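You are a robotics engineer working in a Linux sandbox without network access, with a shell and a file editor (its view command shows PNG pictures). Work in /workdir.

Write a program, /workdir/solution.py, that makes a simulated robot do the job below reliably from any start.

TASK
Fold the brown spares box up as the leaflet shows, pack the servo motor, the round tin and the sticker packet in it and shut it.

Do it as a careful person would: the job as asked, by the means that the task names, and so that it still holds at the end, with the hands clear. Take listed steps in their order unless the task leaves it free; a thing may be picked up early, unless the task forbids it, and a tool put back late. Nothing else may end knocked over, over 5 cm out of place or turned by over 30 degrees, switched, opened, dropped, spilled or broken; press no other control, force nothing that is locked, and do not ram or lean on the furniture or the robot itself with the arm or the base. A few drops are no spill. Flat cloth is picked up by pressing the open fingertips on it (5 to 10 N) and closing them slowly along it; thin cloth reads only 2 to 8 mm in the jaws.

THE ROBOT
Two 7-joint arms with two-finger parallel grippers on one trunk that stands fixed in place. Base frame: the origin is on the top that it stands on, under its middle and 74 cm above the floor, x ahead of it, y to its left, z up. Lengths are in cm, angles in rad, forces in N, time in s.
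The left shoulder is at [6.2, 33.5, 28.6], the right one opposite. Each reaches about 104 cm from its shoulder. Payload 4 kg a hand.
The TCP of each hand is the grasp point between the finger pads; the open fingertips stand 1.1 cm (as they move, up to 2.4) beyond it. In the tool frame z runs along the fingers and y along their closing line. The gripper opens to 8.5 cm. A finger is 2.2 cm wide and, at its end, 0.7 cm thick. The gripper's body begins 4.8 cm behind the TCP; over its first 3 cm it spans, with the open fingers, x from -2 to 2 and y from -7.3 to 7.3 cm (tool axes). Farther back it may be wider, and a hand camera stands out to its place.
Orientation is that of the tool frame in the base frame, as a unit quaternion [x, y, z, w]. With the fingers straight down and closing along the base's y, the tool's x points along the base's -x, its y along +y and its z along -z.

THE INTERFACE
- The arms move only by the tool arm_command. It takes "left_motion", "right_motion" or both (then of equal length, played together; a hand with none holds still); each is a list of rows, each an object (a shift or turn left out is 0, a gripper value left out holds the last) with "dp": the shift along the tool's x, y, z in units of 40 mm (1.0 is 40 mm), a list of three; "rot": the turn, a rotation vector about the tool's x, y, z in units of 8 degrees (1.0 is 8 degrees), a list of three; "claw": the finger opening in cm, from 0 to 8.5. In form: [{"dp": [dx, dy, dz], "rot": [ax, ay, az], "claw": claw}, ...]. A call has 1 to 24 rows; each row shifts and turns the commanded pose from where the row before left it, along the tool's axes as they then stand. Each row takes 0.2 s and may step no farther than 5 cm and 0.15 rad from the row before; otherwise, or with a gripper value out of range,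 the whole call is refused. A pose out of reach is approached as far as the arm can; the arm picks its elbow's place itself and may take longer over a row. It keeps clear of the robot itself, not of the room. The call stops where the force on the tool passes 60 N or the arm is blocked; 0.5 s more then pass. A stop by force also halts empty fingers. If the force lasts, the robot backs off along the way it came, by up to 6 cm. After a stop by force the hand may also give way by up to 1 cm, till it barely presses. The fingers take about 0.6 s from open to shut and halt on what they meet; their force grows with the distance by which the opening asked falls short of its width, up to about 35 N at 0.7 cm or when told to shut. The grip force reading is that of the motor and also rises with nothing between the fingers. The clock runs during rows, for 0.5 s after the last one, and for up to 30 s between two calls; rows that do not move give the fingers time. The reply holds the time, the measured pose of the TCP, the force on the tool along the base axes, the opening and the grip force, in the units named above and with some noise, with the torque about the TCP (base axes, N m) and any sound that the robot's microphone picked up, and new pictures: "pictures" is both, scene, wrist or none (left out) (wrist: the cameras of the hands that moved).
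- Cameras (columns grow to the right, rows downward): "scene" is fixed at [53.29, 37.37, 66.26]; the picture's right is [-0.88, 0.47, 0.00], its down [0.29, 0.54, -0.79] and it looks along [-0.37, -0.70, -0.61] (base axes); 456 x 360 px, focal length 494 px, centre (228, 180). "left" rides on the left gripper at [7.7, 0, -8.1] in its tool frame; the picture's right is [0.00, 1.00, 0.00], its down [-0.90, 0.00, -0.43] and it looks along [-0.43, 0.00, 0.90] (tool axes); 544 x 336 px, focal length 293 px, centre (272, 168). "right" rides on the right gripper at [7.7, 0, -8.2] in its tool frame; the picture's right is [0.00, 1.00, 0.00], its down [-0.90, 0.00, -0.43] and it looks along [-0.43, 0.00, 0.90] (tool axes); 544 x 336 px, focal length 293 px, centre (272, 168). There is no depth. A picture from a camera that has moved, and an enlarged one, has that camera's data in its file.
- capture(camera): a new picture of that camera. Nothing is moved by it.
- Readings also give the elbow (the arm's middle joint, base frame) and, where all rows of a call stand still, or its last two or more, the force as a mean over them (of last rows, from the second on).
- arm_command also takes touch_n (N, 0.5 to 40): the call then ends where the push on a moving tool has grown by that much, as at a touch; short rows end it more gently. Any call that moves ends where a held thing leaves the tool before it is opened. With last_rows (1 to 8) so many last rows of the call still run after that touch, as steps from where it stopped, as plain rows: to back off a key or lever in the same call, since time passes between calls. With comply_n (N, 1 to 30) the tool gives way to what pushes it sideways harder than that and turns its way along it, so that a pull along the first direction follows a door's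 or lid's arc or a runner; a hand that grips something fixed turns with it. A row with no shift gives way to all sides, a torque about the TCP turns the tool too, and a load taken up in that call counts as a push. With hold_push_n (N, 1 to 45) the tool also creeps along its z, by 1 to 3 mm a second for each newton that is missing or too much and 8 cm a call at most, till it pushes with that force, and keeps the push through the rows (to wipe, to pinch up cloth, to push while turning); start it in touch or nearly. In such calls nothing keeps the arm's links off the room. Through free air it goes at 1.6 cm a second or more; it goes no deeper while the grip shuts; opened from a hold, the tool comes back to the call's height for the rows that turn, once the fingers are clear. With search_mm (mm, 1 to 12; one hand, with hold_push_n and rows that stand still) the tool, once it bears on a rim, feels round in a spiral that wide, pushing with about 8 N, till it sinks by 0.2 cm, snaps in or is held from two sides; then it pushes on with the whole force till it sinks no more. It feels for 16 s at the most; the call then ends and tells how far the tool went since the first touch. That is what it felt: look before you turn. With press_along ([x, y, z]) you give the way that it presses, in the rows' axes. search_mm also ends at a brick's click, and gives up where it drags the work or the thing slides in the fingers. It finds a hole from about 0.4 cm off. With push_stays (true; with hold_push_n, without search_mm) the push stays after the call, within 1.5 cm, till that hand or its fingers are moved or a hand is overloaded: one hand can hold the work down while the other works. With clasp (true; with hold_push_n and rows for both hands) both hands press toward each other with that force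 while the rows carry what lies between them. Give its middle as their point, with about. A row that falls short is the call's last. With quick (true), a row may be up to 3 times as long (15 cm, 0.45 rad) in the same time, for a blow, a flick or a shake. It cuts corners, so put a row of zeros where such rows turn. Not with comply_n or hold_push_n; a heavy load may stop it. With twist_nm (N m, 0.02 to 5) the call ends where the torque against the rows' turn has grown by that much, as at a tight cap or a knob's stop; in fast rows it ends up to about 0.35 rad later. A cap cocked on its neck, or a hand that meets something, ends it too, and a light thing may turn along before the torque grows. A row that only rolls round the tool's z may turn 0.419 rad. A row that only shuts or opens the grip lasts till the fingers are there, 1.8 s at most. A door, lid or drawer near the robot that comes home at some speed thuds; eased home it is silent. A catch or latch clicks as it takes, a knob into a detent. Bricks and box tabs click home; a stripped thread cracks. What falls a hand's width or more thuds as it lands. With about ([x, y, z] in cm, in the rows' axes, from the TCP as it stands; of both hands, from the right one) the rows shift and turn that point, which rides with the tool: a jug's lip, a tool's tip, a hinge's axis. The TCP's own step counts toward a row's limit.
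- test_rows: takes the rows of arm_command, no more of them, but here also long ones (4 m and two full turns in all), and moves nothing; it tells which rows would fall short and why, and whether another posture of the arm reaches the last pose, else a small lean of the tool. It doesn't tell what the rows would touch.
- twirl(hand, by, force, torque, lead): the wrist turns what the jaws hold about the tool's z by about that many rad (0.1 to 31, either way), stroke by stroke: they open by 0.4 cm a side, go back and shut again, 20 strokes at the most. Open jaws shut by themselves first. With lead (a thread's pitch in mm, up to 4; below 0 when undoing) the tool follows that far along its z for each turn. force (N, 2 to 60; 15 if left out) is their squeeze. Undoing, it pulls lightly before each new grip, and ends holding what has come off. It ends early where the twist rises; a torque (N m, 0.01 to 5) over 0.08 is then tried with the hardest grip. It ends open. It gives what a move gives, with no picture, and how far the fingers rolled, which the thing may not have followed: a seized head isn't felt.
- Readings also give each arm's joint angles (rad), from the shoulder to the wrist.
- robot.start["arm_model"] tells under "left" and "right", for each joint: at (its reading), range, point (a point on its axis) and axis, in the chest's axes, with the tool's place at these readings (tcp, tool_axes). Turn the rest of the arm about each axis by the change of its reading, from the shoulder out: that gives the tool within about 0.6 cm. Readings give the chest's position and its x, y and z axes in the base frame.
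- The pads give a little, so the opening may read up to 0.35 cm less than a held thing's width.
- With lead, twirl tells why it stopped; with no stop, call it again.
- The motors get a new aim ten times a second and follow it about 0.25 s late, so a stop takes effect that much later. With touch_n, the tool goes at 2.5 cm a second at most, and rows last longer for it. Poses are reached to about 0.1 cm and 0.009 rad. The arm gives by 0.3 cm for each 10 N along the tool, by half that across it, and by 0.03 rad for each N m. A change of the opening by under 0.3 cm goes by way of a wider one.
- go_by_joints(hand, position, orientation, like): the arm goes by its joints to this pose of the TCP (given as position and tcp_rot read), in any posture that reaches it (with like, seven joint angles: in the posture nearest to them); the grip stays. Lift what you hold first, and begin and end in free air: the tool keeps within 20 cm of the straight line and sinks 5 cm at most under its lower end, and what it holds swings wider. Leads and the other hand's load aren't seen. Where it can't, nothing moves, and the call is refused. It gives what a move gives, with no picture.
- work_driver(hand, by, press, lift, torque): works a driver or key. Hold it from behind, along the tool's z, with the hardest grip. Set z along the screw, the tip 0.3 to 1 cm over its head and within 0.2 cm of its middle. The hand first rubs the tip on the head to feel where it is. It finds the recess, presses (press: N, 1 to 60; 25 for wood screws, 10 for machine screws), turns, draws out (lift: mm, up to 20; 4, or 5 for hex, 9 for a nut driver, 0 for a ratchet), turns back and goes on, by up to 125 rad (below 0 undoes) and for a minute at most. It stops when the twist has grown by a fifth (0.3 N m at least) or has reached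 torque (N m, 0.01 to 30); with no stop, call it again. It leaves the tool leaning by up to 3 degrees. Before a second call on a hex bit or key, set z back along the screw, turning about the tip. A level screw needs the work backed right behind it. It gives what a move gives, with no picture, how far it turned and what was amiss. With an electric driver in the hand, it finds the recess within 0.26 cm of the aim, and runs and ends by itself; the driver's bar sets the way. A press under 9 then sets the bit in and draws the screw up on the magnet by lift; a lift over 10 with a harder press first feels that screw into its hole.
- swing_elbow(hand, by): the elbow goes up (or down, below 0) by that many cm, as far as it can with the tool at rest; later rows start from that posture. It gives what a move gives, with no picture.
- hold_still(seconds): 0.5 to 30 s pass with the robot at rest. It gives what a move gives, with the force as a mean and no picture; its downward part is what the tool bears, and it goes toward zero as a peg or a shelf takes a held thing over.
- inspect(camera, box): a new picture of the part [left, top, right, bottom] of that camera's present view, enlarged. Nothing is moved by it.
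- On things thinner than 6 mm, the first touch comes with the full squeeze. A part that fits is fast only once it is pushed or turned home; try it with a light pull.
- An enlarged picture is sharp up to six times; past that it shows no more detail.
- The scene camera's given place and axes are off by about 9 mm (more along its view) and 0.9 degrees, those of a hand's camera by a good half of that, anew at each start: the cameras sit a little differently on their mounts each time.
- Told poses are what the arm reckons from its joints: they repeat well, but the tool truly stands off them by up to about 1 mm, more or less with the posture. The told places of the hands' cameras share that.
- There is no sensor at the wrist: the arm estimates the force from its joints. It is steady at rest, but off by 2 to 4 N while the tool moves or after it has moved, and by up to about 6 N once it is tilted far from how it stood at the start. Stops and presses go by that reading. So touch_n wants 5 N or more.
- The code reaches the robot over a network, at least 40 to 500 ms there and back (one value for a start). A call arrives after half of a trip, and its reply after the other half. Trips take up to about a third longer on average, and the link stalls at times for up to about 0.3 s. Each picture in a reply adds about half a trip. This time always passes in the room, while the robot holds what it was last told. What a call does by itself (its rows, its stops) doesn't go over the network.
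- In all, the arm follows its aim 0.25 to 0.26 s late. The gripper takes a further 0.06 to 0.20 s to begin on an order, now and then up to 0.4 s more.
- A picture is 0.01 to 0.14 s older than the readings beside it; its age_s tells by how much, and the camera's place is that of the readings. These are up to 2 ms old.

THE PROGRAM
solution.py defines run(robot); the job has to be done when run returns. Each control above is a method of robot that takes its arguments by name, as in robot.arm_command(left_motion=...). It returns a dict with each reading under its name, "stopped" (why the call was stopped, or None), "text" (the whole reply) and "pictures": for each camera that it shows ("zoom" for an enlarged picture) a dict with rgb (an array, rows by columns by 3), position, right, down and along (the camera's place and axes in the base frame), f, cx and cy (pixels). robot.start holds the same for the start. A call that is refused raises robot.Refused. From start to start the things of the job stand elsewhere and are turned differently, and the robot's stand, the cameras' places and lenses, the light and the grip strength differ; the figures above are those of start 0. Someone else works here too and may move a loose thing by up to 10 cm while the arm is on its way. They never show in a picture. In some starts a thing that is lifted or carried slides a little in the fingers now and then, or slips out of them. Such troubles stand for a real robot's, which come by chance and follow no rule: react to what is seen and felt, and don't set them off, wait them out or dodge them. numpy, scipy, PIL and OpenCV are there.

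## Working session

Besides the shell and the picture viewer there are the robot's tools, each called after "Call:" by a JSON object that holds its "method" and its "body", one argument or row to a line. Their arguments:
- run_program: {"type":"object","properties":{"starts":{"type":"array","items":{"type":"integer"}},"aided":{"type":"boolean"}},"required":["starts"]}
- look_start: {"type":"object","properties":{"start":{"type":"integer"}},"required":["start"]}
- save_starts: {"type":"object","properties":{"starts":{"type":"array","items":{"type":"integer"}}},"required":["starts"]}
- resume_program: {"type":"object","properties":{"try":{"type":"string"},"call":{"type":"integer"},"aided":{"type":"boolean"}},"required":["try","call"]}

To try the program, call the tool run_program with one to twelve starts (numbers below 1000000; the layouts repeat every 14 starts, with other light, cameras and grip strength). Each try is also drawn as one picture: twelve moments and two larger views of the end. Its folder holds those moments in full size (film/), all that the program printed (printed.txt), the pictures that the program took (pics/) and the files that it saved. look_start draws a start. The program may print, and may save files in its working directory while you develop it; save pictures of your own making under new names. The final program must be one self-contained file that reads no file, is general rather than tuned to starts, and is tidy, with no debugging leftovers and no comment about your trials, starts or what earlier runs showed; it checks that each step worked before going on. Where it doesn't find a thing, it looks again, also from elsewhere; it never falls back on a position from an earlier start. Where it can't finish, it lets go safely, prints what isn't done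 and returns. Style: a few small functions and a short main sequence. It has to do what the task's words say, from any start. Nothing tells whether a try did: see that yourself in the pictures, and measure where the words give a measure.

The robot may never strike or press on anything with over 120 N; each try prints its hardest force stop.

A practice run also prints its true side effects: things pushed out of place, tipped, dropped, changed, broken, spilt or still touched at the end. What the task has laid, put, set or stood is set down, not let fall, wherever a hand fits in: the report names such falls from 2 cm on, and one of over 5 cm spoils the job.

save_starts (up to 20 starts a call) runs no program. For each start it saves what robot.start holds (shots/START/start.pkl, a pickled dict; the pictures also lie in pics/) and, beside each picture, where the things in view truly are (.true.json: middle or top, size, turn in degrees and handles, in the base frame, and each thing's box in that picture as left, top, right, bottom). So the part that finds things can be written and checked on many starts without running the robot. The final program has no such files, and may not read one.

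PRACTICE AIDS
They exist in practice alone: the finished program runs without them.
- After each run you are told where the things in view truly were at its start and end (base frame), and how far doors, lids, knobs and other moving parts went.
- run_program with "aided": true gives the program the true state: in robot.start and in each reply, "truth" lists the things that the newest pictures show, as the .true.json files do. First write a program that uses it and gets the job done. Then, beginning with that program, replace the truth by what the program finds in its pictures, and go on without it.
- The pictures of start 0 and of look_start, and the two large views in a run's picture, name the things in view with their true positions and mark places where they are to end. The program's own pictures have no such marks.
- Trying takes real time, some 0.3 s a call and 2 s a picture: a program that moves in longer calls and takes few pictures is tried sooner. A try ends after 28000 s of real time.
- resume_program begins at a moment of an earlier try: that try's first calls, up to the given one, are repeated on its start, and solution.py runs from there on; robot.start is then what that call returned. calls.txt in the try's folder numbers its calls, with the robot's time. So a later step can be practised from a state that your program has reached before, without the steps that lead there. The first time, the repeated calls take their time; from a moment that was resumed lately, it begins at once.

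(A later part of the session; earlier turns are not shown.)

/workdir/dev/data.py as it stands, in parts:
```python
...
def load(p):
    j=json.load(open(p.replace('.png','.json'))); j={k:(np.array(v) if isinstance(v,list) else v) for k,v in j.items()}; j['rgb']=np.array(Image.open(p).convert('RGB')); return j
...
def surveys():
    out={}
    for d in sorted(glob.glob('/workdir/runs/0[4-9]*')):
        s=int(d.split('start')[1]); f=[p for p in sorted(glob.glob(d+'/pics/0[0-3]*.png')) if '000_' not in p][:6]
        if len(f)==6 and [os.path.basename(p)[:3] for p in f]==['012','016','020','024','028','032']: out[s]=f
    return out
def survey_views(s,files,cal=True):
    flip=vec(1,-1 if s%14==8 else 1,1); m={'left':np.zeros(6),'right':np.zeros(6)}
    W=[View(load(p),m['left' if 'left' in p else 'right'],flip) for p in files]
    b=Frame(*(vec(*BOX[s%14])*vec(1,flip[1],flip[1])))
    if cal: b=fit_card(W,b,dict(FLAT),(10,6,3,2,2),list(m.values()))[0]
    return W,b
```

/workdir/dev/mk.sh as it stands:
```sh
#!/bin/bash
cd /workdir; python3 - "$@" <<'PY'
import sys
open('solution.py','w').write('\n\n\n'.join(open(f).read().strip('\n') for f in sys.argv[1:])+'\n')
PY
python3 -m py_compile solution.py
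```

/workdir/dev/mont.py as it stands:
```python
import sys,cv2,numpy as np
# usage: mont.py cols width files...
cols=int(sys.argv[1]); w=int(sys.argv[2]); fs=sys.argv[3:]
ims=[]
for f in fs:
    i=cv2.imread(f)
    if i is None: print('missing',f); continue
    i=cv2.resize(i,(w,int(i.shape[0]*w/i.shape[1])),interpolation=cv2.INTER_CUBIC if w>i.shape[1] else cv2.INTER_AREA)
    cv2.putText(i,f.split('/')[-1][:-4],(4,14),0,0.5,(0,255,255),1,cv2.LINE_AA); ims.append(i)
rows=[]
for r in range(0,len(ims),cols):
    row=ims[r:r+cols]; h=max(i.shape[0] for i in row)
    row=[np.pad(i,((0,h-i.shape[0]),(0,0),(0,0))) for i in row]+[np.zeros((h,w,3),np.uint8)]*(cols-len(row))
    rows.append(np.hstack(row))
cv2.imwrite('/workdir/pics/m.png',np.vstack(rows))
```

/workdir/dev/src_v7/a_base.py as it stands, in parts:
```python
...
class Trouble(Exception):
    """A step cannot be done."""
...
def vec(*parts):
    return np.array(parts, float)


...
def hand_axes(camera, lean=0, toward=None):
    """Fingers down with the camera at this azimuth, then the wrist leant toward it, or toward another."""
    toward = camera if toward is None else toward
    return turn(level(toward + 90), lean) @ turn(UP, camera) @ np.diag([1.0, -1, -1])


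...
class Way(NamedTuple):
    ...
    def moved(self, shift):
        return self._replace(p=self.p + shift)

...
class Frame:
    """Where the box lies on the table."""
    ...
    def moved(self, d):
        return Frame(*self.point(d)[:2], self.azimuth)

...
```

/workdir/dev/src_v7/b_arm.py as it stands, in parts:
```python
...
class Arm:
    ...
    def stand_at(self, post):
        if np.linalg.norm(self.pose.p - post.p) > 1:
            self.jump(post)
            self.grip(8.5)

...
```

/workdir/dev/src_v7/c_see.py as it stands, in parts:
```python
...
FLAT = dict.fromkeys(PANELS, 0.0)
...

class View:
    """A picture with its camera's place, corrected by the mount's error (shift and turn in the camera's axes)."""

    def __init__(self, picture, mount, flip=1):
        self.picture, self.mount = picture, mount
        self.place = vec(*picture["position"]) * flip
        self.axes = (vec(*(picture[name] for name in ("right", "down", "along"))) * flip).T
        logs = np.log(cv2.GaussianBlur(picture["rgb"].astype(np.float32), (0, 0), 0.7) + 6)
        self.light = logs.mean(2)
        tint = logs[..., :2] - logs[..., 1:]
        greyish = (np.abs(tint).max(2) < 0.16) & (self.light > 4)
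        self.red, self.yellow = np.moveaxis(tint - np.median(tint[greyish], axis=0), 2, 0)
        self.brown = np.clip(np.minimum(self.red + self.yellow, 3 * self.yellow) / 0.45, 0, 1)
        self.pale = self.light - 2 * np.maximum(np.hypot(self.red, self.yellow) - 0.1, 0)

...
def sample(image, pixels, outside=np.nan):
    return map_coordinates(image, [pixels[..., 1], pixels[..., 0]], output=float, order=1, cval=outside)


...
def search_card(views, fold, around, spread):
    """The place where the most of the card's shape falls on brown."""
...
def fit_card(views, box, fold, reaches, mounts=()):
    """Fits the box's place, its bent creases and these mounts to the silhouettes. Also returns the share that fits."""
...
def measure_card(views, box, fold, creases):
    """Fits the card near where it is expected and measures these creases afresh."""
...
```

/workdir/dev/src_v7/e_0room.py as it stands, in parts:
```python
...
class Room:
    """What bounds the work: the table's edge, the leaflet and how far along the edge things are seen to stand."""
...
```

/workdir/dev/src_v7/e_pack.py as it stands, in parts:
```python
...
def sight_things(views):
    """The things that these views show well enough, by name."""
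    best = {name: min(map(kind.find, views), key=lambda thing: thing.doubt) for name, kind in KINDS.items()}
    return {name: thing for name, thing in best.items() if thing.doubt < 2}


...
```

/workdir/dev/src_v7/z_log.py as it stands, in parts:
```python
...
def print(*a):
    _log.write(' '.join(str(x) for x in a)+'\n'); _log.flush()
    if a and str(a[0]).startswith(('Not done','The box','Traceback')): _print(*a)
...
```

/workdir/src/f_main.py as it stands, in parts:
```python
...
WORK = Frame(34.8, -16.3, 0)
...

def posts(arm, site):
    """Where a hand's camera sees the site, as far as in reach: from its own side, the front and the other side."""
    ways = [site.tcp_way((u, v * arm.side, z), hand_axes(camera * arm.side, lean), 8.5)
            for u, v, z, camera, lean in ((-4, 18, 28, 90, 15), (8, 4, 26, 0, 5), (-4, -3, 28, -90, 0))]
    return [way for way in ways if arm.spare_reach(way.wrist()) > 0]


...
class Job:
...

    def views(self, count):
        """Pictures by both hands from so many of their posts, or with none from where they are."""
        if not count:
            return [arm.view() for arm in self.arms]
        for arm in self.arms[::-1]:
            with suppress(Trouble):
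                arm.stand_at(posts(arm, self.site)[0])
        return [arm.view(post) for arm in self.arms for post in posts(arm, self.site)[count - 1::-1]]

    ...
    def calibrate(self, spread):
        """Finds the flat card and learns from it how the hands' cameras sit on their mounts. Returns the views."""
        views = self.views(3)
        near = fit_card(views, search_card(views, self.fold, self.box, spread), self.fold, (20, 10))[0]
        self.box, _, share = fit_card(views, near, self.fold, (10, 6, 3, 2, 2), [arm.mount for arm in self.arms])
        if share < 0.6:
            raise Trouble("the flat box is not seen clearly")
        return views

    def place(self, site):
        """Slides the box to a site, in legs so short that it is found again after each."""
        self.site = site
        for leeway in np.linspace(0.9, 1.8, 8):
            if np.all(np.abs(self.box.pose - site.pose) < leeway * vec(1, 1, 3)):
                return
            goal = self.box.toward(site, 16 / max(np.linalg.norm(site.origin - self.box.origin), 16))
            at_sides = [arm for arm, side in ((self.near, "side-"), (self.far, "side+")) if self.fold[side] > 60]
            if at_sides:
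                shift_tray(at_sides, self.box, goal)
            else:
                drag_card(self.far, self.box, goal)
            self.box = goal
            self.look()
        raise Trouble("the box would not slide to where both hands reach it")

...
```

```bash
cd /workdir; ls runs/081_start307/pics; python3 dev/mont.py 2 544 $(ls runs/081_start307/pics/*.png | grep -v 000_); cat runs/081_start307/calls.txt | tr '\n' ';'; ls shots | tr '\n' ' '
```

```text
000_left.json
000_left.png
000_right.json
000_right.png
000_scene.json
000_scene.png
012_left.json
012_left.png
016_left.json
016_left.png
020_left.json
020_left.png
024_right.json
024_right.png
028_right.json
028_right.png
032_right.json
032_right.png
1 1.1 s hold_still;2 2.1 s hold_still;3 7.0 s go_by_joints;4 8.2 s arm_command;5 21.9 s go_by_joints;6 23.1 s arm_command;7 31.5 s go_by_joints;8 32.7 s arm_command;9 32.8 s capture;10 37.3 s go_by_joints;11 38.5 s arm_command;12 38.6 s capture;13 43.4 s go_by_joints;14 44.5 s arm_command;15 44.6 s capture;16 51.3 s go_by_joints;17 52.5 s arm_command;18 52.6 s capture;19 56.9 s go_by_joints;20 58.1 s arm_command;21 58.2 s capture;22 61.4 s go_by_joints;23 62.5 s arm_command;24 62.6 s capture;25 67.0 s arm_command;26 68.6 s arm_command;27 69.8 s arm_command;28 71.4 s arm_command;0 1 10 101 102 103 104 105 106 107 108 109 11 110 111 112 113 12 120 13 2 22 3 36 4 5 50 6 64 7 78 8 9 92 
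```

View /workdir/pics/m.png

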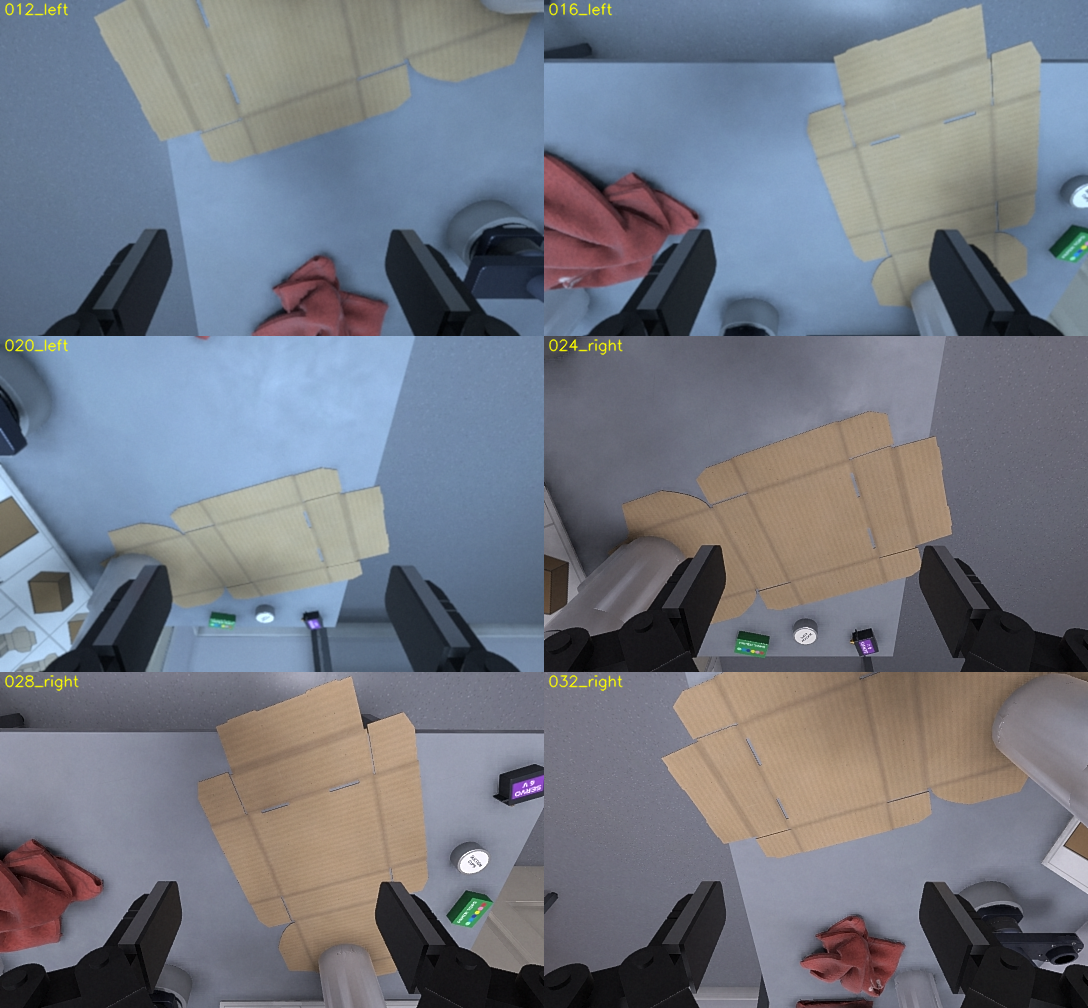

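```bash
cd /workdir; nproc; cat > dev/wb.py <<'E'
import glob,numpy as np,cv2,pickle
from multiprocessing import Pool
def est(f):
    rgb=cv2.imread(f)[...,::-1]
    if rgb.shape[:2]!=(336,544): return None
    logs=np.log(cv2.GaussianBlur(rgb.astype(np.float32),(0,0),0.7)+6)[::2,::2]
    light=logs.mean(2); tint=logs[...,:2]-logs[...,1:]
    g=(np.abs(tint).max(2)<0.16)&(light>4)
    old=np.median(tint[g],axis=0) if g.any() else np.full(2,np.nan)
    lit=tint[light>4]; w=lit.sum(1)
    out=[old]
    for q in (15,30):
        c=np.median(lit[w<=np.percentile(w,q)],axis=0)
        out.append(np.median(lit[np.abs(lit-c).max(1)<0.16],axis=0))
    return f,np.array(out),(light>4).mean(),np.median(light)
if __name__=='__main__':
    fs=[f for d in ('049','053','065','066','070','078','081') for f in glob.glob(f'runs/{d}_*/pics/*_[lr]*.png')]
    R=[r for r in Pool(8).map(est,fs,50) if r]
    pickle.dump(R,open('dev/wb.pkl','wb')); print(len(R))
E
time python3 dev/wb.py; python3 - <<'E'
import pickle,numpy as np,collections
np.set_printoptions(precision=2,suppress=True,linewidth=200)
R=pickle.load(open('/workdir/dev/wb.pkl','rb')); G=collections.defaultdict(list)
for f,o,s,m in R: G[f.split('/')[1],f[-8:-4]].append((f,o,s,m))
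rows=[]
for k,v in G.items():
    O=np.array([x[1] for x in v]); med=np.median(O[:,2],0)
    dev=np.nanmax(np.abs(O-med).max(2),0)
    rows.append((med.sum(),k,med,dev,np.abs(O[:,0]-O[:,2]).max(),min(x[2] for x in v),np.median([x[3] for x in v])))
rows.sort(key=lambda r:r[0])
for r in rows[:10]+rows[-6:]: print(*r[1:4],f'{r[4]:.2f} lit{r[5]:.2f} L{r[6]:.2f}')
print('worst'); 
for r in sorted(rows,key=lambda r:-r[3][1:].max())[:8]: print(*r[1:4],f'{r[4]:.2f} lit{r[5]:.2f}')
print(np.percentile([r[6] for r in rows],[0,5,50,95,100]),np.percentile([r[5] for r in rows],[0,5,50]))
D=np.array([np.abs(o[0]-o[1:]).max(1) for f,o,s,m in R]); print(np.nanpercentile(D,[50,90,99,99.9],axis=0)*100)
E
```

```text
2
3657
('081_start307', 'left') [-0.18 -0.19] [0.28 0.01 0.01] 0.28 lit0.92 L4.96
('081_start314', 'ight') [-0.08 -0.14] [0.03 0.01 0.01] 0.03 lit0.81 L4.87
('081_start314', 'left') [-0.06 -0.14] [0.03 0.01 0.01] 0.03 lit0.89 L4.95
('078_start213', 'ight') [-0.06 -0.13] [0.02 0.02 0.02] 0.02 lit0.85 L4.90
('078_start232', 'ight') [-0.08 -0.11] [0.05 0.05 0.05] 0.02 lit0.80 L4.76
('070_start148', 'ight') [-0.08 -0.11] [0.05 0.05 0.05] 0.04 lit0.85 L4.90
('078_start206', 'ight') [-0.06 -0.13] [0.01 0.02 0.02] 0.01 lit0.78 L4.73
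('053_start25', 'left') [-0.06 -0.11] [0.01 0.01 0.01] 0.01 lit0.76 L4.80
('078_start213', 'left') [-0.05 -0.11] [0.01 0.01 0.01] 0.01 lit0.88 L4.85
('065_start35', 'ight') [-0.06 -0.1 ] [0.02 0.02 0.02] 0.00 lit0.78 L4.87
('065_start64', 'ight') [ 0.06 -0.02] [0.03 0.03 0.03] 0.00 lit0.86 L4.74
('070_start46', 'ight') [ 0.08 -0.02] [0.02 0.02 0.02] 0.00 lit0.82 L4.87
('081_start317', 'left') [0.05 0.01] [0.01 0.01 0.01] 0.00 lit0.86 L5.02
('081_start315', 'ight') [0.03 0.04] [0.01 0.01 0.01] 0.00 lit0.80 L4.81
('078_start212', 'left') [ 0.1  -0.01] [0.01 0.01 0.01] 0.00 lit0.85 L4.91
('078_start232', 'left') [ 0.12 -0.01] [0.02 0.02 0.02] 0.01 lit0.77 L4.69
worst
('081_start316', 'ight') [-0.05 -0.1 ] [0.05 0.05 0.05] 0.01 lit0.86
('066_start92', 'ight') [ 0.02 -0.06] [0.05 0.05 0.05] 0.01 lit0.90
('070_start148', 'ight') [-0.08 -0.11] [0.05 0.05 0.05] 0.04 lit0.85
('078_start232', 'ight') [-0.08 -0.11] [0.05 0.05 0.05] 0.02 lit0.80
('066_start78', 'ight') [-0.02 -0.05] [0.05 0.05 0.05] 0.00 lit0.91
('066_start106', 'ight') [ 0.03 -0.04] [0.05 0.04 0.05] 0.00 lit0.82
('078_start204', 'ight') [ 0.01 -0.07] [0.05 0.04 0.05] 0.01 lit0.80
('070_start120', 'ight') [ 0.01 -0.04] [0.04 0.04 0.04] 0.00 lit0.81
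[4.59 4.69 4.85 5.01 5.11] [0.75 0.77 0.84]
[[ 0.03  0.03]
 [ 0.21  0.19]
 [ 1.17  1.13]
 [12.03 11.99]]
real	0m33.159s
user	1m1.123s
sys	0m3.742s
```

```bash
cd /workdir; python3 - <<'E'
p='src/c_see.py'; s=open(p).read()
s=s.replace('''        greyish = (np.abs(tint).max(2) < 0.16) & (self.light > 4)
        self.red, self.yellow = np.moveaxis(tint - np.median(tint[greyish], axis=0), 2, 0)
''','''        self.red, self.yellow = np.moveaxis(tint - colour_cast(tint[self.light > np.median(self.light) - 0.8]), 2, 0)
''')
s=s.replace('''class View:
''','''def colour_cast(tints):
    """The tint of the grey table, which is the coolest that fills much of a picture."""
    warmth = tints.sum(1)
    cool = np.median(tints[warmth <= np.percentile(warmth, 25)], axis=0)
    return np.median(tints[np.abs(tints - cool).max(1) < 0.16], axis=0)


class View:
''')
open(p,'w').write(s)
p='src/f_main.py'; s=open(p).read()
s=s.replace('''def posts(arm, site):''','''def posts(arm, site, shift=0):''')
s=s.replace('''hand_axes(camera * arm.side, lean), 8.5)
            for u, v, z''','''hand_axes(camera * arm.side, lean), 8.5).moved(shift)
            for u, v, z''')
s=s.replace('''    def views(self, count):''','''    def views(self, count, shift=0):''')
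s=s.replace('''arm.stand_at(posts(arm, self.site)[0])''','''arm.stand_at(posts(arm, self.site, shift)[0])''')
s=s.replace('''for post in posts(arm, self.site)[count - 1::-1]]''','''for post in posts(arm, self.site, shift)[count - 1::-1]]''')
a=s.index('        views = self.views(3)\n'); b=s.index('    def place(self')
s=s[:a]+'''        mounts = [arm.mount for arm in self.arms]
        for shift in (0, vec(0, -4, 6)):
            views = self.views(3, shift)
            near = fit_card(views, search_card(views, self.fold, self.box, spread), self.fold, (20, 10))[0]
            box, _, share = fit_card(views, near, self.fold, (10, 6, 3, 2, 2), mounts)
            if share > 0.6:
                self.box = box
                return views
            for mount in mounts:
                mount.fill(0)
        raise Trouble("the flat box is not seen clearly")

'''+s[b:]
open(p,'w').write(s)
E
diff -r src dev/src_v7 -x 'z_*' | grep '^[<>]' | cut -c1-140 | head -60; cat dev/p7.py | head -50
```

```text
< def colour_cast(tints):
<     """The tint of the grey table, which is the coolest that fills much of a picture."""
<     warmth = tints.sum(1)
<     cool = np.median(tints[warmth <= np.percentile(warmth, 25)], axis=0)
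<     return np.median(tints[np.abs(tints - cool).max(1) < 0.16], axis=0)
< 
< 
<         self.red, self.yellow = np.moveaxis(tint - colour_cast(tint[self.light > np.median(self.light) - 0.8]), 2, 0)
>         greyish = (np.abs(tint).max(2) < 0.16) & (self.light > 4)
>         self.red, self.yellow = np.moveaxis(tint - np.median(tint[greyish], axis=0), 2, 0)
< def posts(arm, site, shift=0):
> def posts(arm, site):
<     ways = [site.tcp_way((u, v * arm.side, z), hand_axes(camera * arm.side, lean), 8.5).moved(shift)
>     ways = [site.tcp_way((u, v * arm.side, z), hand_axes(camera * arm.side, lean), 8.5)
<     def views(self, count, shift=0):
>     def views(self, count):
<                 arm.stand_at(posts(arm, self.site, shift)[0])
<         return [arm.view(post) for arm in self.arms for post in posts(arm, self.site, shift)[count - 1::-1]]
>                 arm.stand_at(posts(arm, self.site)[0])
>         return [arm.view(post) for arm in self.arms for post in posts(arm, self.site)[count - 1::-1]]
<         mounts = [arm.mount for arm in self.arms]
<         for shift in (0, vec(0, -4, 6)):
<             views = self.views(3, shift)
<             near = fit_card(views, search_card(views, self.fold, self.box, spread), self.fold, (20, 10))[0]
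<             box, _, share = fit_card(views, near, self.fold, (10, 6, 3, 2, 2), mounts)
<             if share > 0.6:
<                 self.box = box
<                 return views
<             for mount in mounts:
<                 mount.fill(0)
<         raise Trouble("the flat box is not seen clearly")
>         views = self.views(3)
>         near = fit_card(views, search_card(views, self.fold, self.box, spread), self.fold, (20, 10))[0]
>         self.box, _, share = fit_card(views, near, self.fold, (10, 6, 3, 2, 2), [arm.mount for arm in self.arms])
>         if share < 0.6:
>             raise Trouble("the flat box is not seen clearly")
>         return views
exec(open('/workdir/dev/data.py').read())
n=0; ch=0
for d in sorted(glob.glob('/workdir/runs/0[67]*')):
    if not os.path.exists(d+'/log.txt'): continue
    for m in re.finditer(r'\[(\d+)\] (servo mot|sticker p) \[(.*)\] (-?\d+) d([\d.]+|inf)',open(d+'/log.txt').read()):
        f=f'{d}/v{int(m[1]):03d}_thing.pkl'
        if not os.path.exists(f): continue
        D=pickle.load(open(f,'rb')); v=View(D['pics'][0],D['mounts'][0],vec(1,D['flip'],1))
        t=(find_servo if m[2][1]=='e' else find_packet)(v); n+=1
        c=np.array(m[3].split(),float); dd=float(m[5])
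        if (min(dd,t.doubt)<2.7) and (np.linalg.norm(c-t.centre[:2])>0.3 or abs(dd-t.doubt)>0.6 or abs((t.azimuth-float(m[4])+90)%180-90)>6): print(d[-12:],m[0],'->',f'{t.centre[:2]}{t.azimuth%180:.0f} d{t.doubt:.1f}')
print(n)
```

Call:
{"method": "save_starts", "body": {
  "starts": [400,401,402,403,404,405,406,407,408,409,410,411,412,413,414,415,416,417,418,419]
}}

```text
shots/400: start.pkl, pics/000_scene.true.json, pics/000_right.true.json, pics/000_left.true.json
shots/401: start.pkl, pics/000_scene.true.json, pics/000_right.true.json, pics/000_left.true.json
shots/402: start.pkl, pics/000_scene.true.json, pics/000_right.true.json, pics/000_left.true.json
shots/403: start.pkl, pics/000_scene.true.json, pics/000_right.true.json, pics/000_left.true.json
shots/404: start.pkl, pics/000_scene.true.json, pics/000_right.true.json, pics/000_left.true.json
shots/405: start.pkl, pics/000_scene.true.json, pics/000_right.true.json, pics/000_left.true.json
shots/406: start.pkl, pics/000_scene.true.json, pics/000_right.true.json, pics/000_left.true.json
shots/407: start.pkl, pics/000_scene.true.json, pics/000_right.true.json, pics/000_left.true.json
shots/408: start.pkl, pics/000_scene.true.json, pics/000_right.true.json, pics/000_left.true.json
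shots/409: start.pkl, pics/000_scene.true.json, pics/000_right.true.json, pics/000_left.true.json
shots/410: start.pkl, pics/000_scene.true.json, pics/000_right.true.json, pics/000_left.true.json
shots/411: start.pkl, pics/000_scene.true.json, pics/000_right.true.json, pics/000_left.true.json
shots/412: start.pkl, pics/000_scene.true.json, pics/000_right.true.json, pics/000_left.true.json
shots/413: start.pkl, pics/000_scene.true.json, pics/000_right.true.json, pics/000_left.true.json
shots/414: start.pkl, pics/000_scene.true.json, pics/000_right.true.json, pics/000_left.true.json
shots/415: start.pkl, pics/000_scene.true.json, pics/000_right.true.json, pics/000_left.true.json
shots/416: start.pkl, pics/000_scene.true.json, pics/000_right.true.json, pics/000_left.true.json
shots/417: start.pkl, pics/000_scene.true.json, pics/000_right.true.json, pics/000_left.true.json
shots/418: start.pkl, pics/000_scene.true.json, pics/000_right.true.json, pics/000_left.true.json
shots/419: start.pkl, pics/000_scene.true.json, pics/000_right.true.json, pics/000_left.true.json
```

```bash
cd /workdir; cat > dev/survey.py <<'E'
import glob,numpy as np,cv2
exec('\n'.join(open(f).read() for f in sorted(glob.glob('src/[a-f]_*.py'))))
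np.set_printoptions(precision=2,suppress=True,linewidth=200)
rows=[]
for f in glob.glob('shots/*/pics/000_[lr]*.png')+glob.glob('runs/0[78][018]_*/pics/000_[lr]*.png'):
    rgb=cv2.imread(f)[...,::-1]
    logs=np.log(cv2.GaussianBlur(rgb.astype(np.float32),(0,0),0.7)+6); light=logs.mean(2); tint=logs[...,:2]-logs[...,1:]
    c=colour_cast(tint[light>np.median(light)-0.8]); g=rgb.mean(2).astype(np.float32)
    noise=np.median(np.abs(g-cv2.GaussianBlur(g,(0,0),1.5)))
    gx=np.hypot(cv2.Sobel(g,5,1,0),cv2.Sobel(g,5,0,1)); gb=cv2.GaussianBlur(g,(0,0),2); gb=np.hypot(cv2.Sobel(gb,5,1,0),cv2.Sobel(gb,5,0,1))
    rows.append((f.split('/')[1]+f[-9:-4],c[0],c[1],c.sum(),c[0]-c[1],np.median(light),noise,np.percentile(gx,99.7)/np.percentile(gb,99.7),(rgb.max(2)>250).mean()))
for i,n in enumerate(('red','yellow','warm','magenta','light','noise','sharp','clip'),1):
    rows.sort(key=lambda r:r[i]); print(n,*[f'{r[0]}:{r[i]:.2f}' for r in rows[:3]],f'.. {rows[len(rows)//2][i]:.2f} ..',*[f'{r[0]}:{r[i]:.2f}' for r in rows[-3:]])
print(len(rows))
E
python3 dev/survey.py; cat dev/data.py
```

```text
red 081_start307_left:-0.18 418_left:-0.14 50_left:-0.08 .. -0.01 .. 070_start46right:0.08 078_start212_left:0.11 078_start232_left:0.11
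yellow 081_start307_left:-0.19 113_left:-0.15 081_start314right:-0.14 .. -0.06 .. 104right:0.02 419_left:0.02 081_start315right:0.03
warm 081_start307_left:-0.37 418_left:-0.25 081_start314right:-0.22 .. -0.07 .. 64right:0.07 078_start232_left:0.10 078_start212_left:0.10
magenta 418_left:-0.03 414right:-0.01 50right:-0.00 .. 0.06 .. 078_start204_left:0.11 113_left:0.12 078_start232_left:0.13
light 105right:4.48 081_start308right:4.49 7_left:4.54 .. 4.83 .. 070_start47_left:5.14 103_left:5.15 409right:5.16
noise 081_start314_left:0.53 108right:0.55 078_start232_left:0.59 .. 0.96 .. 078_start218right:1.83 070_start134right:1.87 078_start232right:1.95
sharp 409_left:1.80 078_start205right:1.81 081_start306right:1.81 .. 2.38 .. 36right:3.32 070_start134right:3.43 50right:3.50
clip 409_left:0.00 078_start205right:0.00 081_start306right:0.00 .. 0.00 .. 081_start316right:0.02 070_start148right:0.02 409right:0.02
170
import glob,json,re,pickle,time,os,numpy as np
from PIL import Image
exec(''.join(open(f).read() for f in sorted(glob.glob('/workdir/src/[a-f]_*.py'))))
np.set_printoptions(precision=1,suppress=True,linewidth=200)
BOX={0:(29.2,-21.8,13),1:(25.2,-27.7,20),2:(30.6,-19,12),3:(34.7,-20.5,1),4:(28.8,-22.8,8),5:(26.9,-21.1,-8),6:(26.9,-28.7,4),7:(29,-25.6,27),8:(19.9,16.3,50),9:(25.9,-15.9,16),10:(26.1,-20.7,16),11:(28.2,-26.9,17),12:(29.9,-25.9,-30),13:(30.7,-26.9,19)}
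def load(p):
    j=json.load(open(p.replace('.png','.json'))); j={k:(np.array(v) if isinstance(v,list) else v) for k,v in j.items()}; j['rgb']=np.array(Image.open(p).convert('RGB')); return j
def starts():
    out={}
    for d in sorted(glob.glob('/workdir/shots/*')):
        out[int(os.path.basename(d))]=list(pickle.load(open(d+'/start.pkl','rb'))['pictures'].values())
    return out
def surveys():
    out={}
    for d in sorted(glob.glob('/workdir/runs/0[4-9]*')):
        s=int(d.split('start')[1]); f=[p for p in sorted(glob.glob(d+'/pics/0[0-3]*.png')) if '000_' not in p][:6]
        if len(f)==6 and [os.path.basename(p)[:3] for p in f]==['012','016','020','024','028','032']: out[s]=f
    return out
def survey_views(s,files,cal=True):
    flip=vec(1,-1 if s%14==8 else 1,1); m={'left':np.zeros(6),'right':np.zeros(6)}
    W=[View(load(p),m['left' if 'left' in p else 'right'],flip) for p in files]
    b=Frame(*(vec(*BOX[s%14])*vec(1,flip[1],flip[1])))
    if cal: b=fit_card(W,b,dict(FLAT),(10,6,3,2,2),list(m.values()))[0]
    return W,b
```

```bash
cd /workdir; cat > dev/p10.py <<'E'
exec(open('/workdir/dev/data.py').read())
from multiprocessing import Pool
import random
def warp(p,k):
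    r,y,g=k; gain=g*np.exp(vec(2*r+y,y-r,-r-2*y)/3)
    return dict(p,rgb=np.uint8(np.clip(p['rgb']*gain,0,255)))
KS=[(0,0,1),(-.2,-.16,1.05),(.2,.2,1),(-.15,.1,0.7),(.15,-.12,0.7),(0,0,1.3),(0,0,0.6)]
def look(f):
    D=pickle.load(open(f,'rb')); p0,f0,q0=D['got']; out=[]
    if q0<0.7: return
    for k in KS:
        V_=[View(warp(p,k),m,vec(1,D['flip'],1)) for p,m in zip(D['pics'],D['mounts'])]
        b,fo,q=measure_card(V_,Frame(*D['box']),dict(D['fold']),D['creases'])
        out.append((np.abs(b.pose-p0)[:2].max(),max([abs(fo[c]-f0[c]) for c in D['creases']]+[0]),q-q0))
    return f,out
def thing(a):
    f,name,c,dd=a; D=pickle.load(open(f,'rb')); out=[]
    for k in KS:
        t={'ser':find_servo,'sti':find_packet,'rou':find_tin}[name](View(warp(D['pics'][0],k),D['mounts'][0],vec(1,D['flip'],1)))
        out.append((np.linalg.norm(t.centre[:2]-c),t.doubt))
    return f,name,dd,out
if __name__=='__main__':
    S=surveys(); W,b=survey_views(307,S[307],False)
    near=fit_card(W,search_card(W,dict(FLAT),WORK,(24,21,78)),dict(FLAT),(20,10))[0]
    b,_,q=fit_card(W,near,dict(FLAT),(10,6,3,2,2),[W[0].mount,W[-1].mount]); th=sight_things(W); R=Room(W,b,th.values())
    print(b.pose,q,W[0].mount,W[-1].mount,{k:t.centre[:2] for k,t in th.items()},R.edge.pose,R.leaflet and R.leaflet.pose)
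    random.seed(1); P=Pool(2)
    fs=random.sample(glob.glob('runs/078_*/v*_look.pkl'),70)
    R=[r for r in P.map(look,fs) if r]; A=np.array([r[1] for r in R])
    np.set_printoptions(precision=2)
    print('pos',A[:,:,0].max(0),'\nang',A[:,:,1].max(0),np.percentile(A[:,:,1],90,axis=0),'\nq',A[:,:,2].min(0))
    T=[]
    for d in glob.glob('runs/078_*'):
        for m in re.finditer(r'\[(\d+)\] (servo mot|sticker p|round tin) \[(.*)\] (-?\d+) d([\d.]+|inf)',open(d+'/log.txt').read()):
            if float(m[5])<1: T.append((f'{d}/v{int(m[1]):03d}_thing.pkl',m[2][:3],np.array(m[3].split(),float),float(m[5])))
    R=P.map(thing,T)
    for n in ('ser','sti','rou'):
        A=np.array([r[3] for r in R if r[1]==n]); print(n,len(A),'off>0.5',(A[:,:,0]>0.5).sum(0),'unsure',(A[:,:,1]>1).sum(0),'sure+wrong',((A[:,:,0]>0.7)&(A[:,:,1]<1)).sum(0))
E
time OMP_NUM_THREADS=1 timeout 570 python3 dev/p10.py
```

```text
[ 30.8 -26.9  18.9] 0.8634435962680237 [-0.4 -0.   0.4  0.2 -0.2 -0. ] [-0.1  0.4 -0.8 -0.1 -0.1 -0.2] {'servo motor': array([ 39.4, -49.6]), 'round tin': array([ 28.8, -47. ]), 'sticker packet': array([ 19.2, -50.5])} [ 44.8 -26.9   0.4] None
pos [0.01 0.06 0.25 0.06 0.24 0.1  0.02] 
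ang [0.36 4.27 1.54 7.98 0.63 4.34 1.48] [0.08 0.65 0.27 0.17 0.16 0.23 0.24] 
q [-0.   -0.03 -0.12 -0.05 -0.08 -0.04 -0.02]
ser 42 off>0.5 [0 0 0 0 0 0 0] unsure [0 0 0 0 0 0 0] sure+wrong [0 0 0 0 0 0 0]
sti 56 off>0.5 [0 0 0 0 0 0 0] unsure [0 0 0 0 0 0 0] sure+wrong [0 0 0 0 0 0 0]
rou 42 off>0.5 [0 1 0 0 0 0 0] unsure [0 2 1 0 0 0 0] sure+wrong [0 0 0 0 0 0 0]
real	3m9.341s
user	5m59.848s
sys	0m2.753s
```

```bash
cd /workdir; dev/mk.sh src/[a-f]_*.py; rm -rf dev/src_v8; cp -r src dev/src_v8; awk 'length>120' solution.py | wc -l; md5sum solution.py; cat > dev/ends.py <<'E'
import sys,glob,os
from PIL import Image,ImageDraw
ds=[d for d in sorted(glob.glob(f'runs/{sys.argv[1]}_*')) if len(glob.glob(d+'/pics/*.png'))>20]
w,h=272,200; m=Image.new('RGB',(4*w,h*((len(ds)+1)//2)))
for i,d in enumerate(ds):
    near='left' if int(d.split('start')[1])%14==8 else 'right'
    fs=sorted(glob.glob(d+f'/pics/*_{near}.png'))
    for j,f in enumerate(fs[-2:]):
        im=Image.open(f).crop((136,30,408,230)); ImageDraw.Draw(im).text((3,3),d.split('_')[1],fill='yellow')
        m.paste(im,((i%2*2+j)*w,i//2*h))
m.save('pics/m.png')
E
python3 dev/ends.py 081
```

```text
0
d7b52dcd51edda6f51b84e880bd5131b  solution.py
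```

View /workdir/pics/m.png

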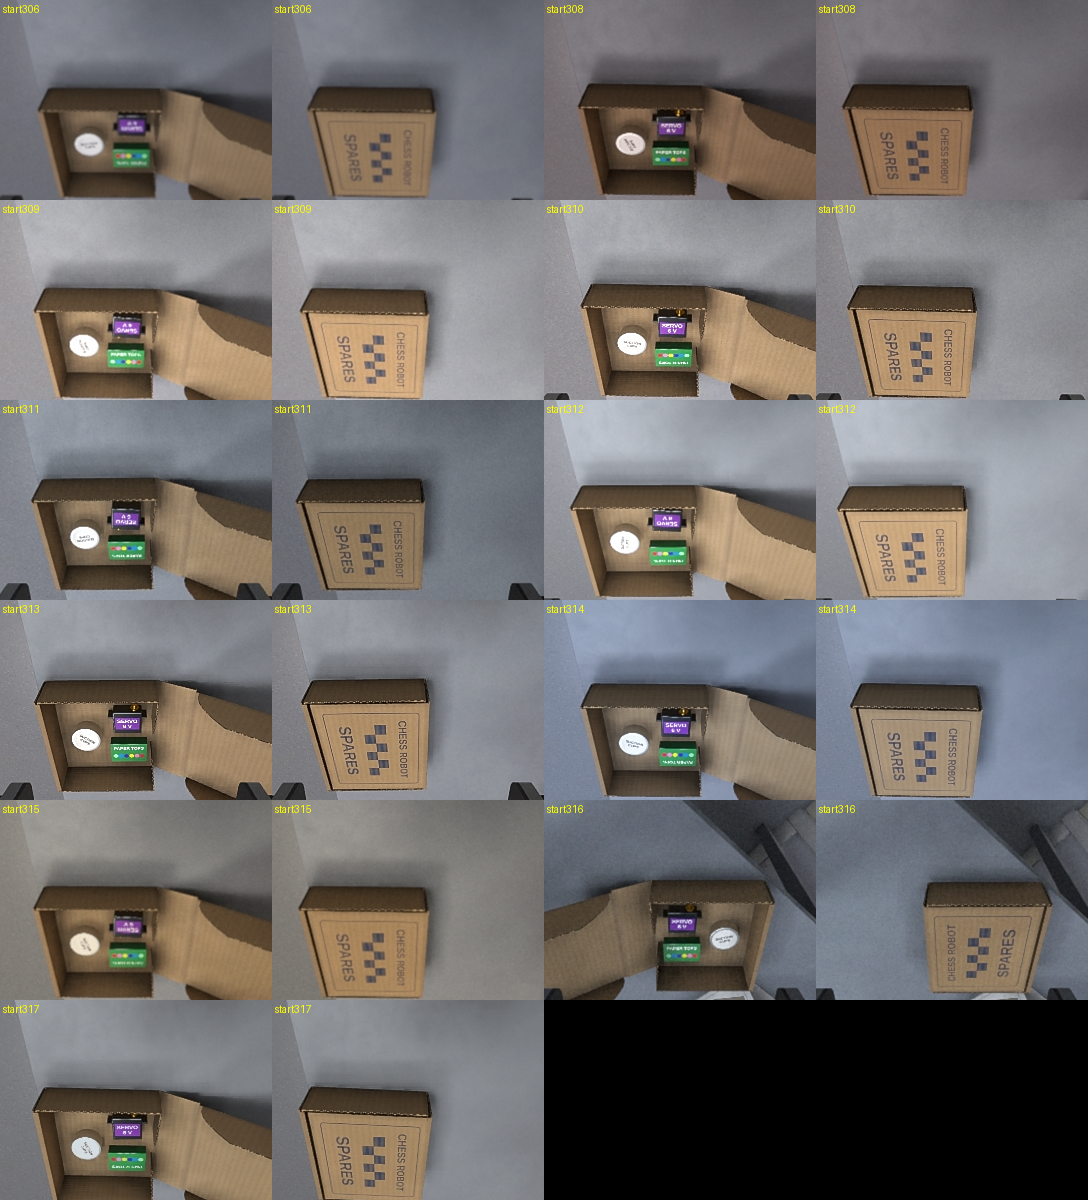

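Call:
{"method": "run_program", "body": {
  "starts": [307,418,409,500,501,503,504,505,510,511,512,526]
}}

```text
start 307: the program ran to its end; ended at 990 s after 393 calls; force stops 0; side effects: none; picture: runs/083_start307/film.png
truly, at the start (base frame, cm): brown spares box middle [30.7, -26.9, 0.1], turned 109.0 degrees; servo motor middle [39.0, -50.0, 1.0], turned 110.0 degrees; brown spares box inside top [30.6, -27.0, 0.2], turned 109.0 degrees; round tin middle [28.7, -47.3, 1.0], turned -131.0 degrees; sticker packet middle [19.2, -50.5, 0.9], turned -15.0 degrees; brown spares box right front ear middle [36.8, -13.5, 0.1], turned to -0.0 degrees (shut 90.0, open 0.0); brown spares box right side middle [27.2, -16.8, 0.1], turned to -0.0 degrees (shut 90.0, open 0.0); brown spares box left side middle [34.2, -37.1, 0.1], turned to -0.0 degrees (shut 90.0, open 0.0); brown spares box inner wall middle [45.7, -21.8, 0.1], turned to -0.0 degrees (shut 90.0, open 0.0); brown spares box wall top middle [43.0, -22.7, 0.1], turned to -0.0 degrees (shut 90.0, open 0.0); red t-shirt middle [22.5, 19.8, 2.6], its own corners (two of the hem, then the upper outer ends) [[28.0, 22.1, 0.6], [25.4, 17.4, 0.2], [21.6, 23.1, 0.1], [22.6, 5.2, 0.7]], the middle of its top edge [18.5, 16.0, 0.2], 20% lying open; brown spares box front wall middle [40.3, -23.6, 0.1], turned to -0.0 degrees (shut 90.0, open 0.0); brown spares box left back ear middle [24.7, -40.3, 0.1], turned to 0.0 degrees (shut 90.0, open 0.0); brown spares box left front ear middle [43.8, -33.8, 0.1], turned to -0.0 degrees (shut 90.0, open 0.0); brown spares box right back ear middle [17.7, -20.1, 0.1], turned to 0.0 degrees (shut 90.0, open 0.0); brown spares box left lid wing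 middle [14.8, -42.8, 0.1], turned to 0.0 degrees (shut 90.0, open 0.0)
truly, at the end (base frame, cm): brown spares box middle [36.9, -16.7, 0.1], turned 91.0 degrees; brown spares box left lid wing middle [36.9, -24.3, 3.3], turned to 95.2 degrees (shut 90.0, open 0.0); brown spares box right lid wing middle [36.6, -9.0, 3.3], turned to 92.5 degrees (shut 90.0, open 0.0); brown spares box left side middle [37.1, -24.8, 2.8], turned to 89.5 degrees (shut 90.0, open 0.0); brown spares box right side middle [36.8, -8.6, 2.8], turned to 89.5 degrees (shut 90.0, open 0.0); brown spares box lid middle [36.4, -16.7, 5.4], turned to 92.6 degrees (shut 90.0, open 0.0); brown spares box back wall middle [29.4, -16.8, 2.8], turned to 87.8 degrees (shut 90.0, open 0.0); brown spares box wall top middle [44.2, -16.6, 5.4], turned to 90.1 degrees (shut 90.0, open 0.0); red t-shirt middle [22.5, 19.8, 2.6], its own corners (two of the hem, then the upper outer ends) [[28.0, 22.1, 0.6], [25.4, 17.4, 0.2], [21.6, 23.1, 0.1], [22.6, 5.2, 0.7]], the middle of its top edge [18.5, 16.0, 0.2], 20% lying open; brown spares box lid flap middle [43.6, -16.6, 3.1], turned to 87.2 degrees (shut 90.0, open 0.0); brown spares box inner wall middle [43.9, -16.6, 2.8], turned to 89.1 degrees (shut 90.0, open 0.0); brown spares box front wall middle [44.4, -16.6, 2.8], turned to 89.5 degrees (shut 90.0, open 0.0)
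truly, parts that move: brown spares box right front ear turns from 90 (shut) to 0 (open) degrees: -0 at the start, -20.6 to 160.3 on the way, 89.6 at the end; brown spares box right side turns from 90 (shut) to 0 (open) degrees: -0 at the start, -0 to 146.4 on the way, 89.5 at the end; brown spares box left side turns from 90 (shut) to 0 (open) degrees: -0 at the start, -0 to 146.9 on the way, 89.5 at the end; brown spares box inner wall turns from 90 (shut) to 0 (open) degrees: -0 at the start, -0 to 134.3 on the way, 89.1 at the end; brown spares box wall top turns from 90 (shut) to 0 (open) degrees: -0 at the start, -0.1 to 91.2 on the way, 90.1 at the end; brown spares box front wall turns from 90 (shut) to 0 (open) degrees: -0 at the start, -0.1 to 90.5 on the way, 89.5 at the end; brown spares box left back ear turns from 90 (shut) to 0 (open) degrees: 0 at the start, -22 to 160.2 on the way, 89.5 at the end; brown spares box left front ear turns from 90 (shut) to 0 (open) degrees: -0 at the start, -22 to 158.5 on the way, 89.6 at the end
The box is folded, packed and shut.

start 418: the program ran to its end; ended at 998 s after 401 calls; force stops 0; side effects: none; picture: runs/083_start418/film.png
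truly, at the start (base frame, cm): brown spares box middle [29.9, -25.9, 0.1], turned 60.0 degrees; servo motor middle [37.1, -48.5, 1.0], turned 53.0 degrees; brown spares box inside top [29.8, -25.8, 0.2], turned 60.0 degrees; round tin middle [18.7, -43.1, 1.0], turned 145.0 degrees; sticker packet middle [20.6, -51.9, 0.9], turned -57.0 degrees; brown spares box right side middle [35.3, -16.6, 0.1], turned to -0.0 degrees (shut 90.0, open 0.0); brown spares box right front ear middle [44.0, -21.7, 0.1], turned to -0.0 degrees (shut 90.0, open 0.0); brown spares box left front ear middle [33.2, -40.3, 0.1], turned to -0.0 degrees (shut 90.0, open 0.0); brown spares box right back ear middle [26.6, -11.6, 0.1], turned to 0.0 degrees (shut 90.0, open 0.0); brown spares box front wall middle [38.6, -31.0, 0.1], turned to -0.0 degrees (shut 90.0, open 0.0); brown spares box inner wall middle [43.6, -33.9, 0.1], turned to -0.0 degrees (shut 90.0, open 0.0); brown spares box wall top middle [41.1, -32.4, 0.1], turned to -0.0 degrees (shut 90.0, open 0.0); brown spares box back wall middle [21.1, -20.8, 0.1], turned to -0.0 degrees (shut 90.0, open 0.0); brown spares box right lid wing middle [17.3, -7.2, 0.1], turned to 0.0 degrees (shut 90.0, open 0.0); brown spares box left side middle [24.4, -35.2, 0.1], turned to -0.0 degrees (shut 90.0, open 0.0)
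truly, at the end (base frame, cm): brown spares box left lid wing middle [36.1, -24.2, 3.4], turned to 94.4 degrees (shut 90.0, open 0.0); brown spares box right lid wing middle [36.2, -8.9, 3.3], turned to 91.6 degrees (shut 90.0, open 0.0); brown spares box left side middle [36.3, -24.7, 2.8], turned to 89.6 degrees (shut 90.0, open 0.0); brown spares box right side middle [36.4, -8.5, 2.8], turned to 89.4 degrees (shut 90.0, open 0.0); brown spares box lid middle [35.7, -16.6, 5.4], turned to 92.2 degrees (shut 90.0, open 0.0); brown spares box wall top middle [43.6, -16.6, 5.4], turned to 90.3 degrees (shut 90.0, open 0.0); brown spares box back wall middle [28.7, -16.5, 2.8], turned to 87.7 degrees (shut 90.0, open 0.0); brown spares box lid flap middle [42.9, -16.6, 3.2], turned to 87.6 degrees (shut 90.0, open 0.0); red t-shirt middle [22.5, 19.8, 2.6], its own corners (two of the hem, then the upper outer ends) [[28.0, 22.1, 0.6], [25.4, 17.4, 0.2], [21.6, 23.1, 0.1], [22.6, 5.2, 0.7]], the middle of its top edge [18.5, 16.0, 0.2], 20% lying open; brown spares box inner wall middle [43.3, -16.6, 2.8], turned to 89.0 degrees (shut 90.0, open 0.0); brown spares box front wall middle [43.8, -16.6, 2.8], turned to 89.5 degrees (shut 90.0, open 0.0)
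truly, parts that move: brown spares box right side turns from 90 (shut) to 0 (open) degrees: -0 at the start, -0 to 146.1 on the way, 89.4 at the end; brown spares box right front ear turns from 90 (shut) to 0 (open) degrees: -0 at the start, -19.7 to 157.7 on the way, 89.6 at the end; brown spares box left front ear turns from 90 (shut) to 0 (open) degrees: -0 at the start, -20.1 to 159.6 on the way, 89.6 at the end; brown spares box right back ear turns from 90 (shut) to 0 (open) degrees: 0 at the start, -19.7 to 159.6 on the way, 89.5 at the end; brown spares box front wall turns from 90 (shut) to 0 (open) degrees: -0 at the start, -0 to 90.5 on the way, 89.5 at the end; brown spares box inner wall turns from 90 (shut) to 0 (open) degrees: -0 at the start, -0 to 132.3 on the way, 89 at the end; brown spares box wall top turns from 90 (shut) to 0 (open) degrees: -0 at the start, -0 to 91.1 on the way, 90.3 at the end; brown spares box back wall turns from 90 (shut) to 0 (open) degrees: -0 at the start, -3 to 90.5 on the way, 87.7 at the end
The box is folded, packed and shut.

start 409: the program ran to its end; ended at 970 s after 393 calls; force stops 0; side effects: none; picture: runs/083_start409/film.png
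truly, at the start (base frame, cm): brown spares box middle [34.7, -20.5, 0.1], turned 91.0 degrees; servo motor middle [28.8, -41.4, 1.0], turned -92.0 degrees; brown spares box inside top [34.6, -20.5, 0.2], turned 91.0 degrees; round tin middle [37.8, -39.8, 1.0], turned -11.0 degrees; sticker packet middle [17.1, -38.4, 0.9], turned -45.0 degrees; brown spares box right side middle [34.4, -9.7, 0.1], turned to -0.0 degrees (shut 90.0, open 0.0); brown spares box right front ear middle [44.6, -9.5, 0.1], turned to -0.0 degrees (shut 90.0, open 0.0); brown spares box right back ear middle [24.4, -10.0, 0.1], turned to 0.0 degrees (shut 90.0, open 0.0); brown spares box front wall middle [44.8, -20.2, 0.1], turned to -0.0 degrees (shut 90.0, open 0.0); brown spares box wall top middle [47.7, -20.2, 0.1], turned to -0.0 degrees (shut 90.0, open 0.0); brown spares box inner wall middle [50.5, -20.1, 0.1], turned to -0.0 degrees (shut 90.0, open 0.0); brown spares box back wall middle [24.6, -20.7, 0.1], turned to -0.0 degrees (shut 90.0, open 0.0); brown spares box left front ear middle [45.1, -31.0, 0.1], turned to -0.0 degrees (shut 90.0, open 0.0); brown spares box left side middle [34.9, -31.2, 0.1], turned to -0.0 degrees (shut 90.0, open 0.0); brown spares box right lid wing middle [14.2, -11.1, 0.1], turned to 0.0 degrees (shut 90.0, open 0.0); brown spares box lid middle [14.8, -20.9, 0.1], turned to -0.0 degrees (shut 90.0, open 0.0)
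truly, at the end (base frame, cm): brown spares box middle [36.9, -16.6, 0.1], turned 89.0 degrees; brown spares box left lid wing middle [36.5, -24.2, 3.2], turned to 94.0 degrees (shut 90.0, open 0.0); brown spares box right lid wing middle [36.8, -8.9, 3.2], turned to 90.6 degrees (shut 90.0, open 0.0); brown spares box left side middle [36.7, -24.7, 2.8], turned to 89.5 degrees (shut 90.0, open 0.0); brown spares box right side middle [37.1, -8.5, 2.8], turned to 89.7 degrees (shut 90.0, open 0.0); brown spares box lid middle [36.4, -16.6, 5.3], turned to 93.3 degrees (shut 90.0, open 0.0); brown spares box back wall middle [29.3, -16.4, 2.8], turned to 87.8 degrees (shut 90.0, open 0.0); brown spares box wall top middle [44.2, -16.8, 5.4], turned to 90.7 degrees (shut 90.0, open 0.0); brown spares box lid flap middle [43.5, -16.8, 2.9], turned to 86.6 degrees (shut 90.0, open 0.0); brown spares box inner wall middle [43.9, -16.8, 2.8], turned to 88.5 degrees (shut 90.0, open 0.0); brown spares box front wall middle [44.4, -16.8, 2.8], turned to 89.5 degrees (shut 90.0, open 0.0); red t-shirt middle [22.5, 29.8, 2.6], its own corners (two of the hem, then the upper outer ends) [[28.0, 32.1, 0.6], [25.4, 27.4, 0.2], [21.6, 33.1, 0.1], [22.6, 15.2, 0.7]], the middle of its top edge [18.5, 26.0, 0.2], 20% lying open
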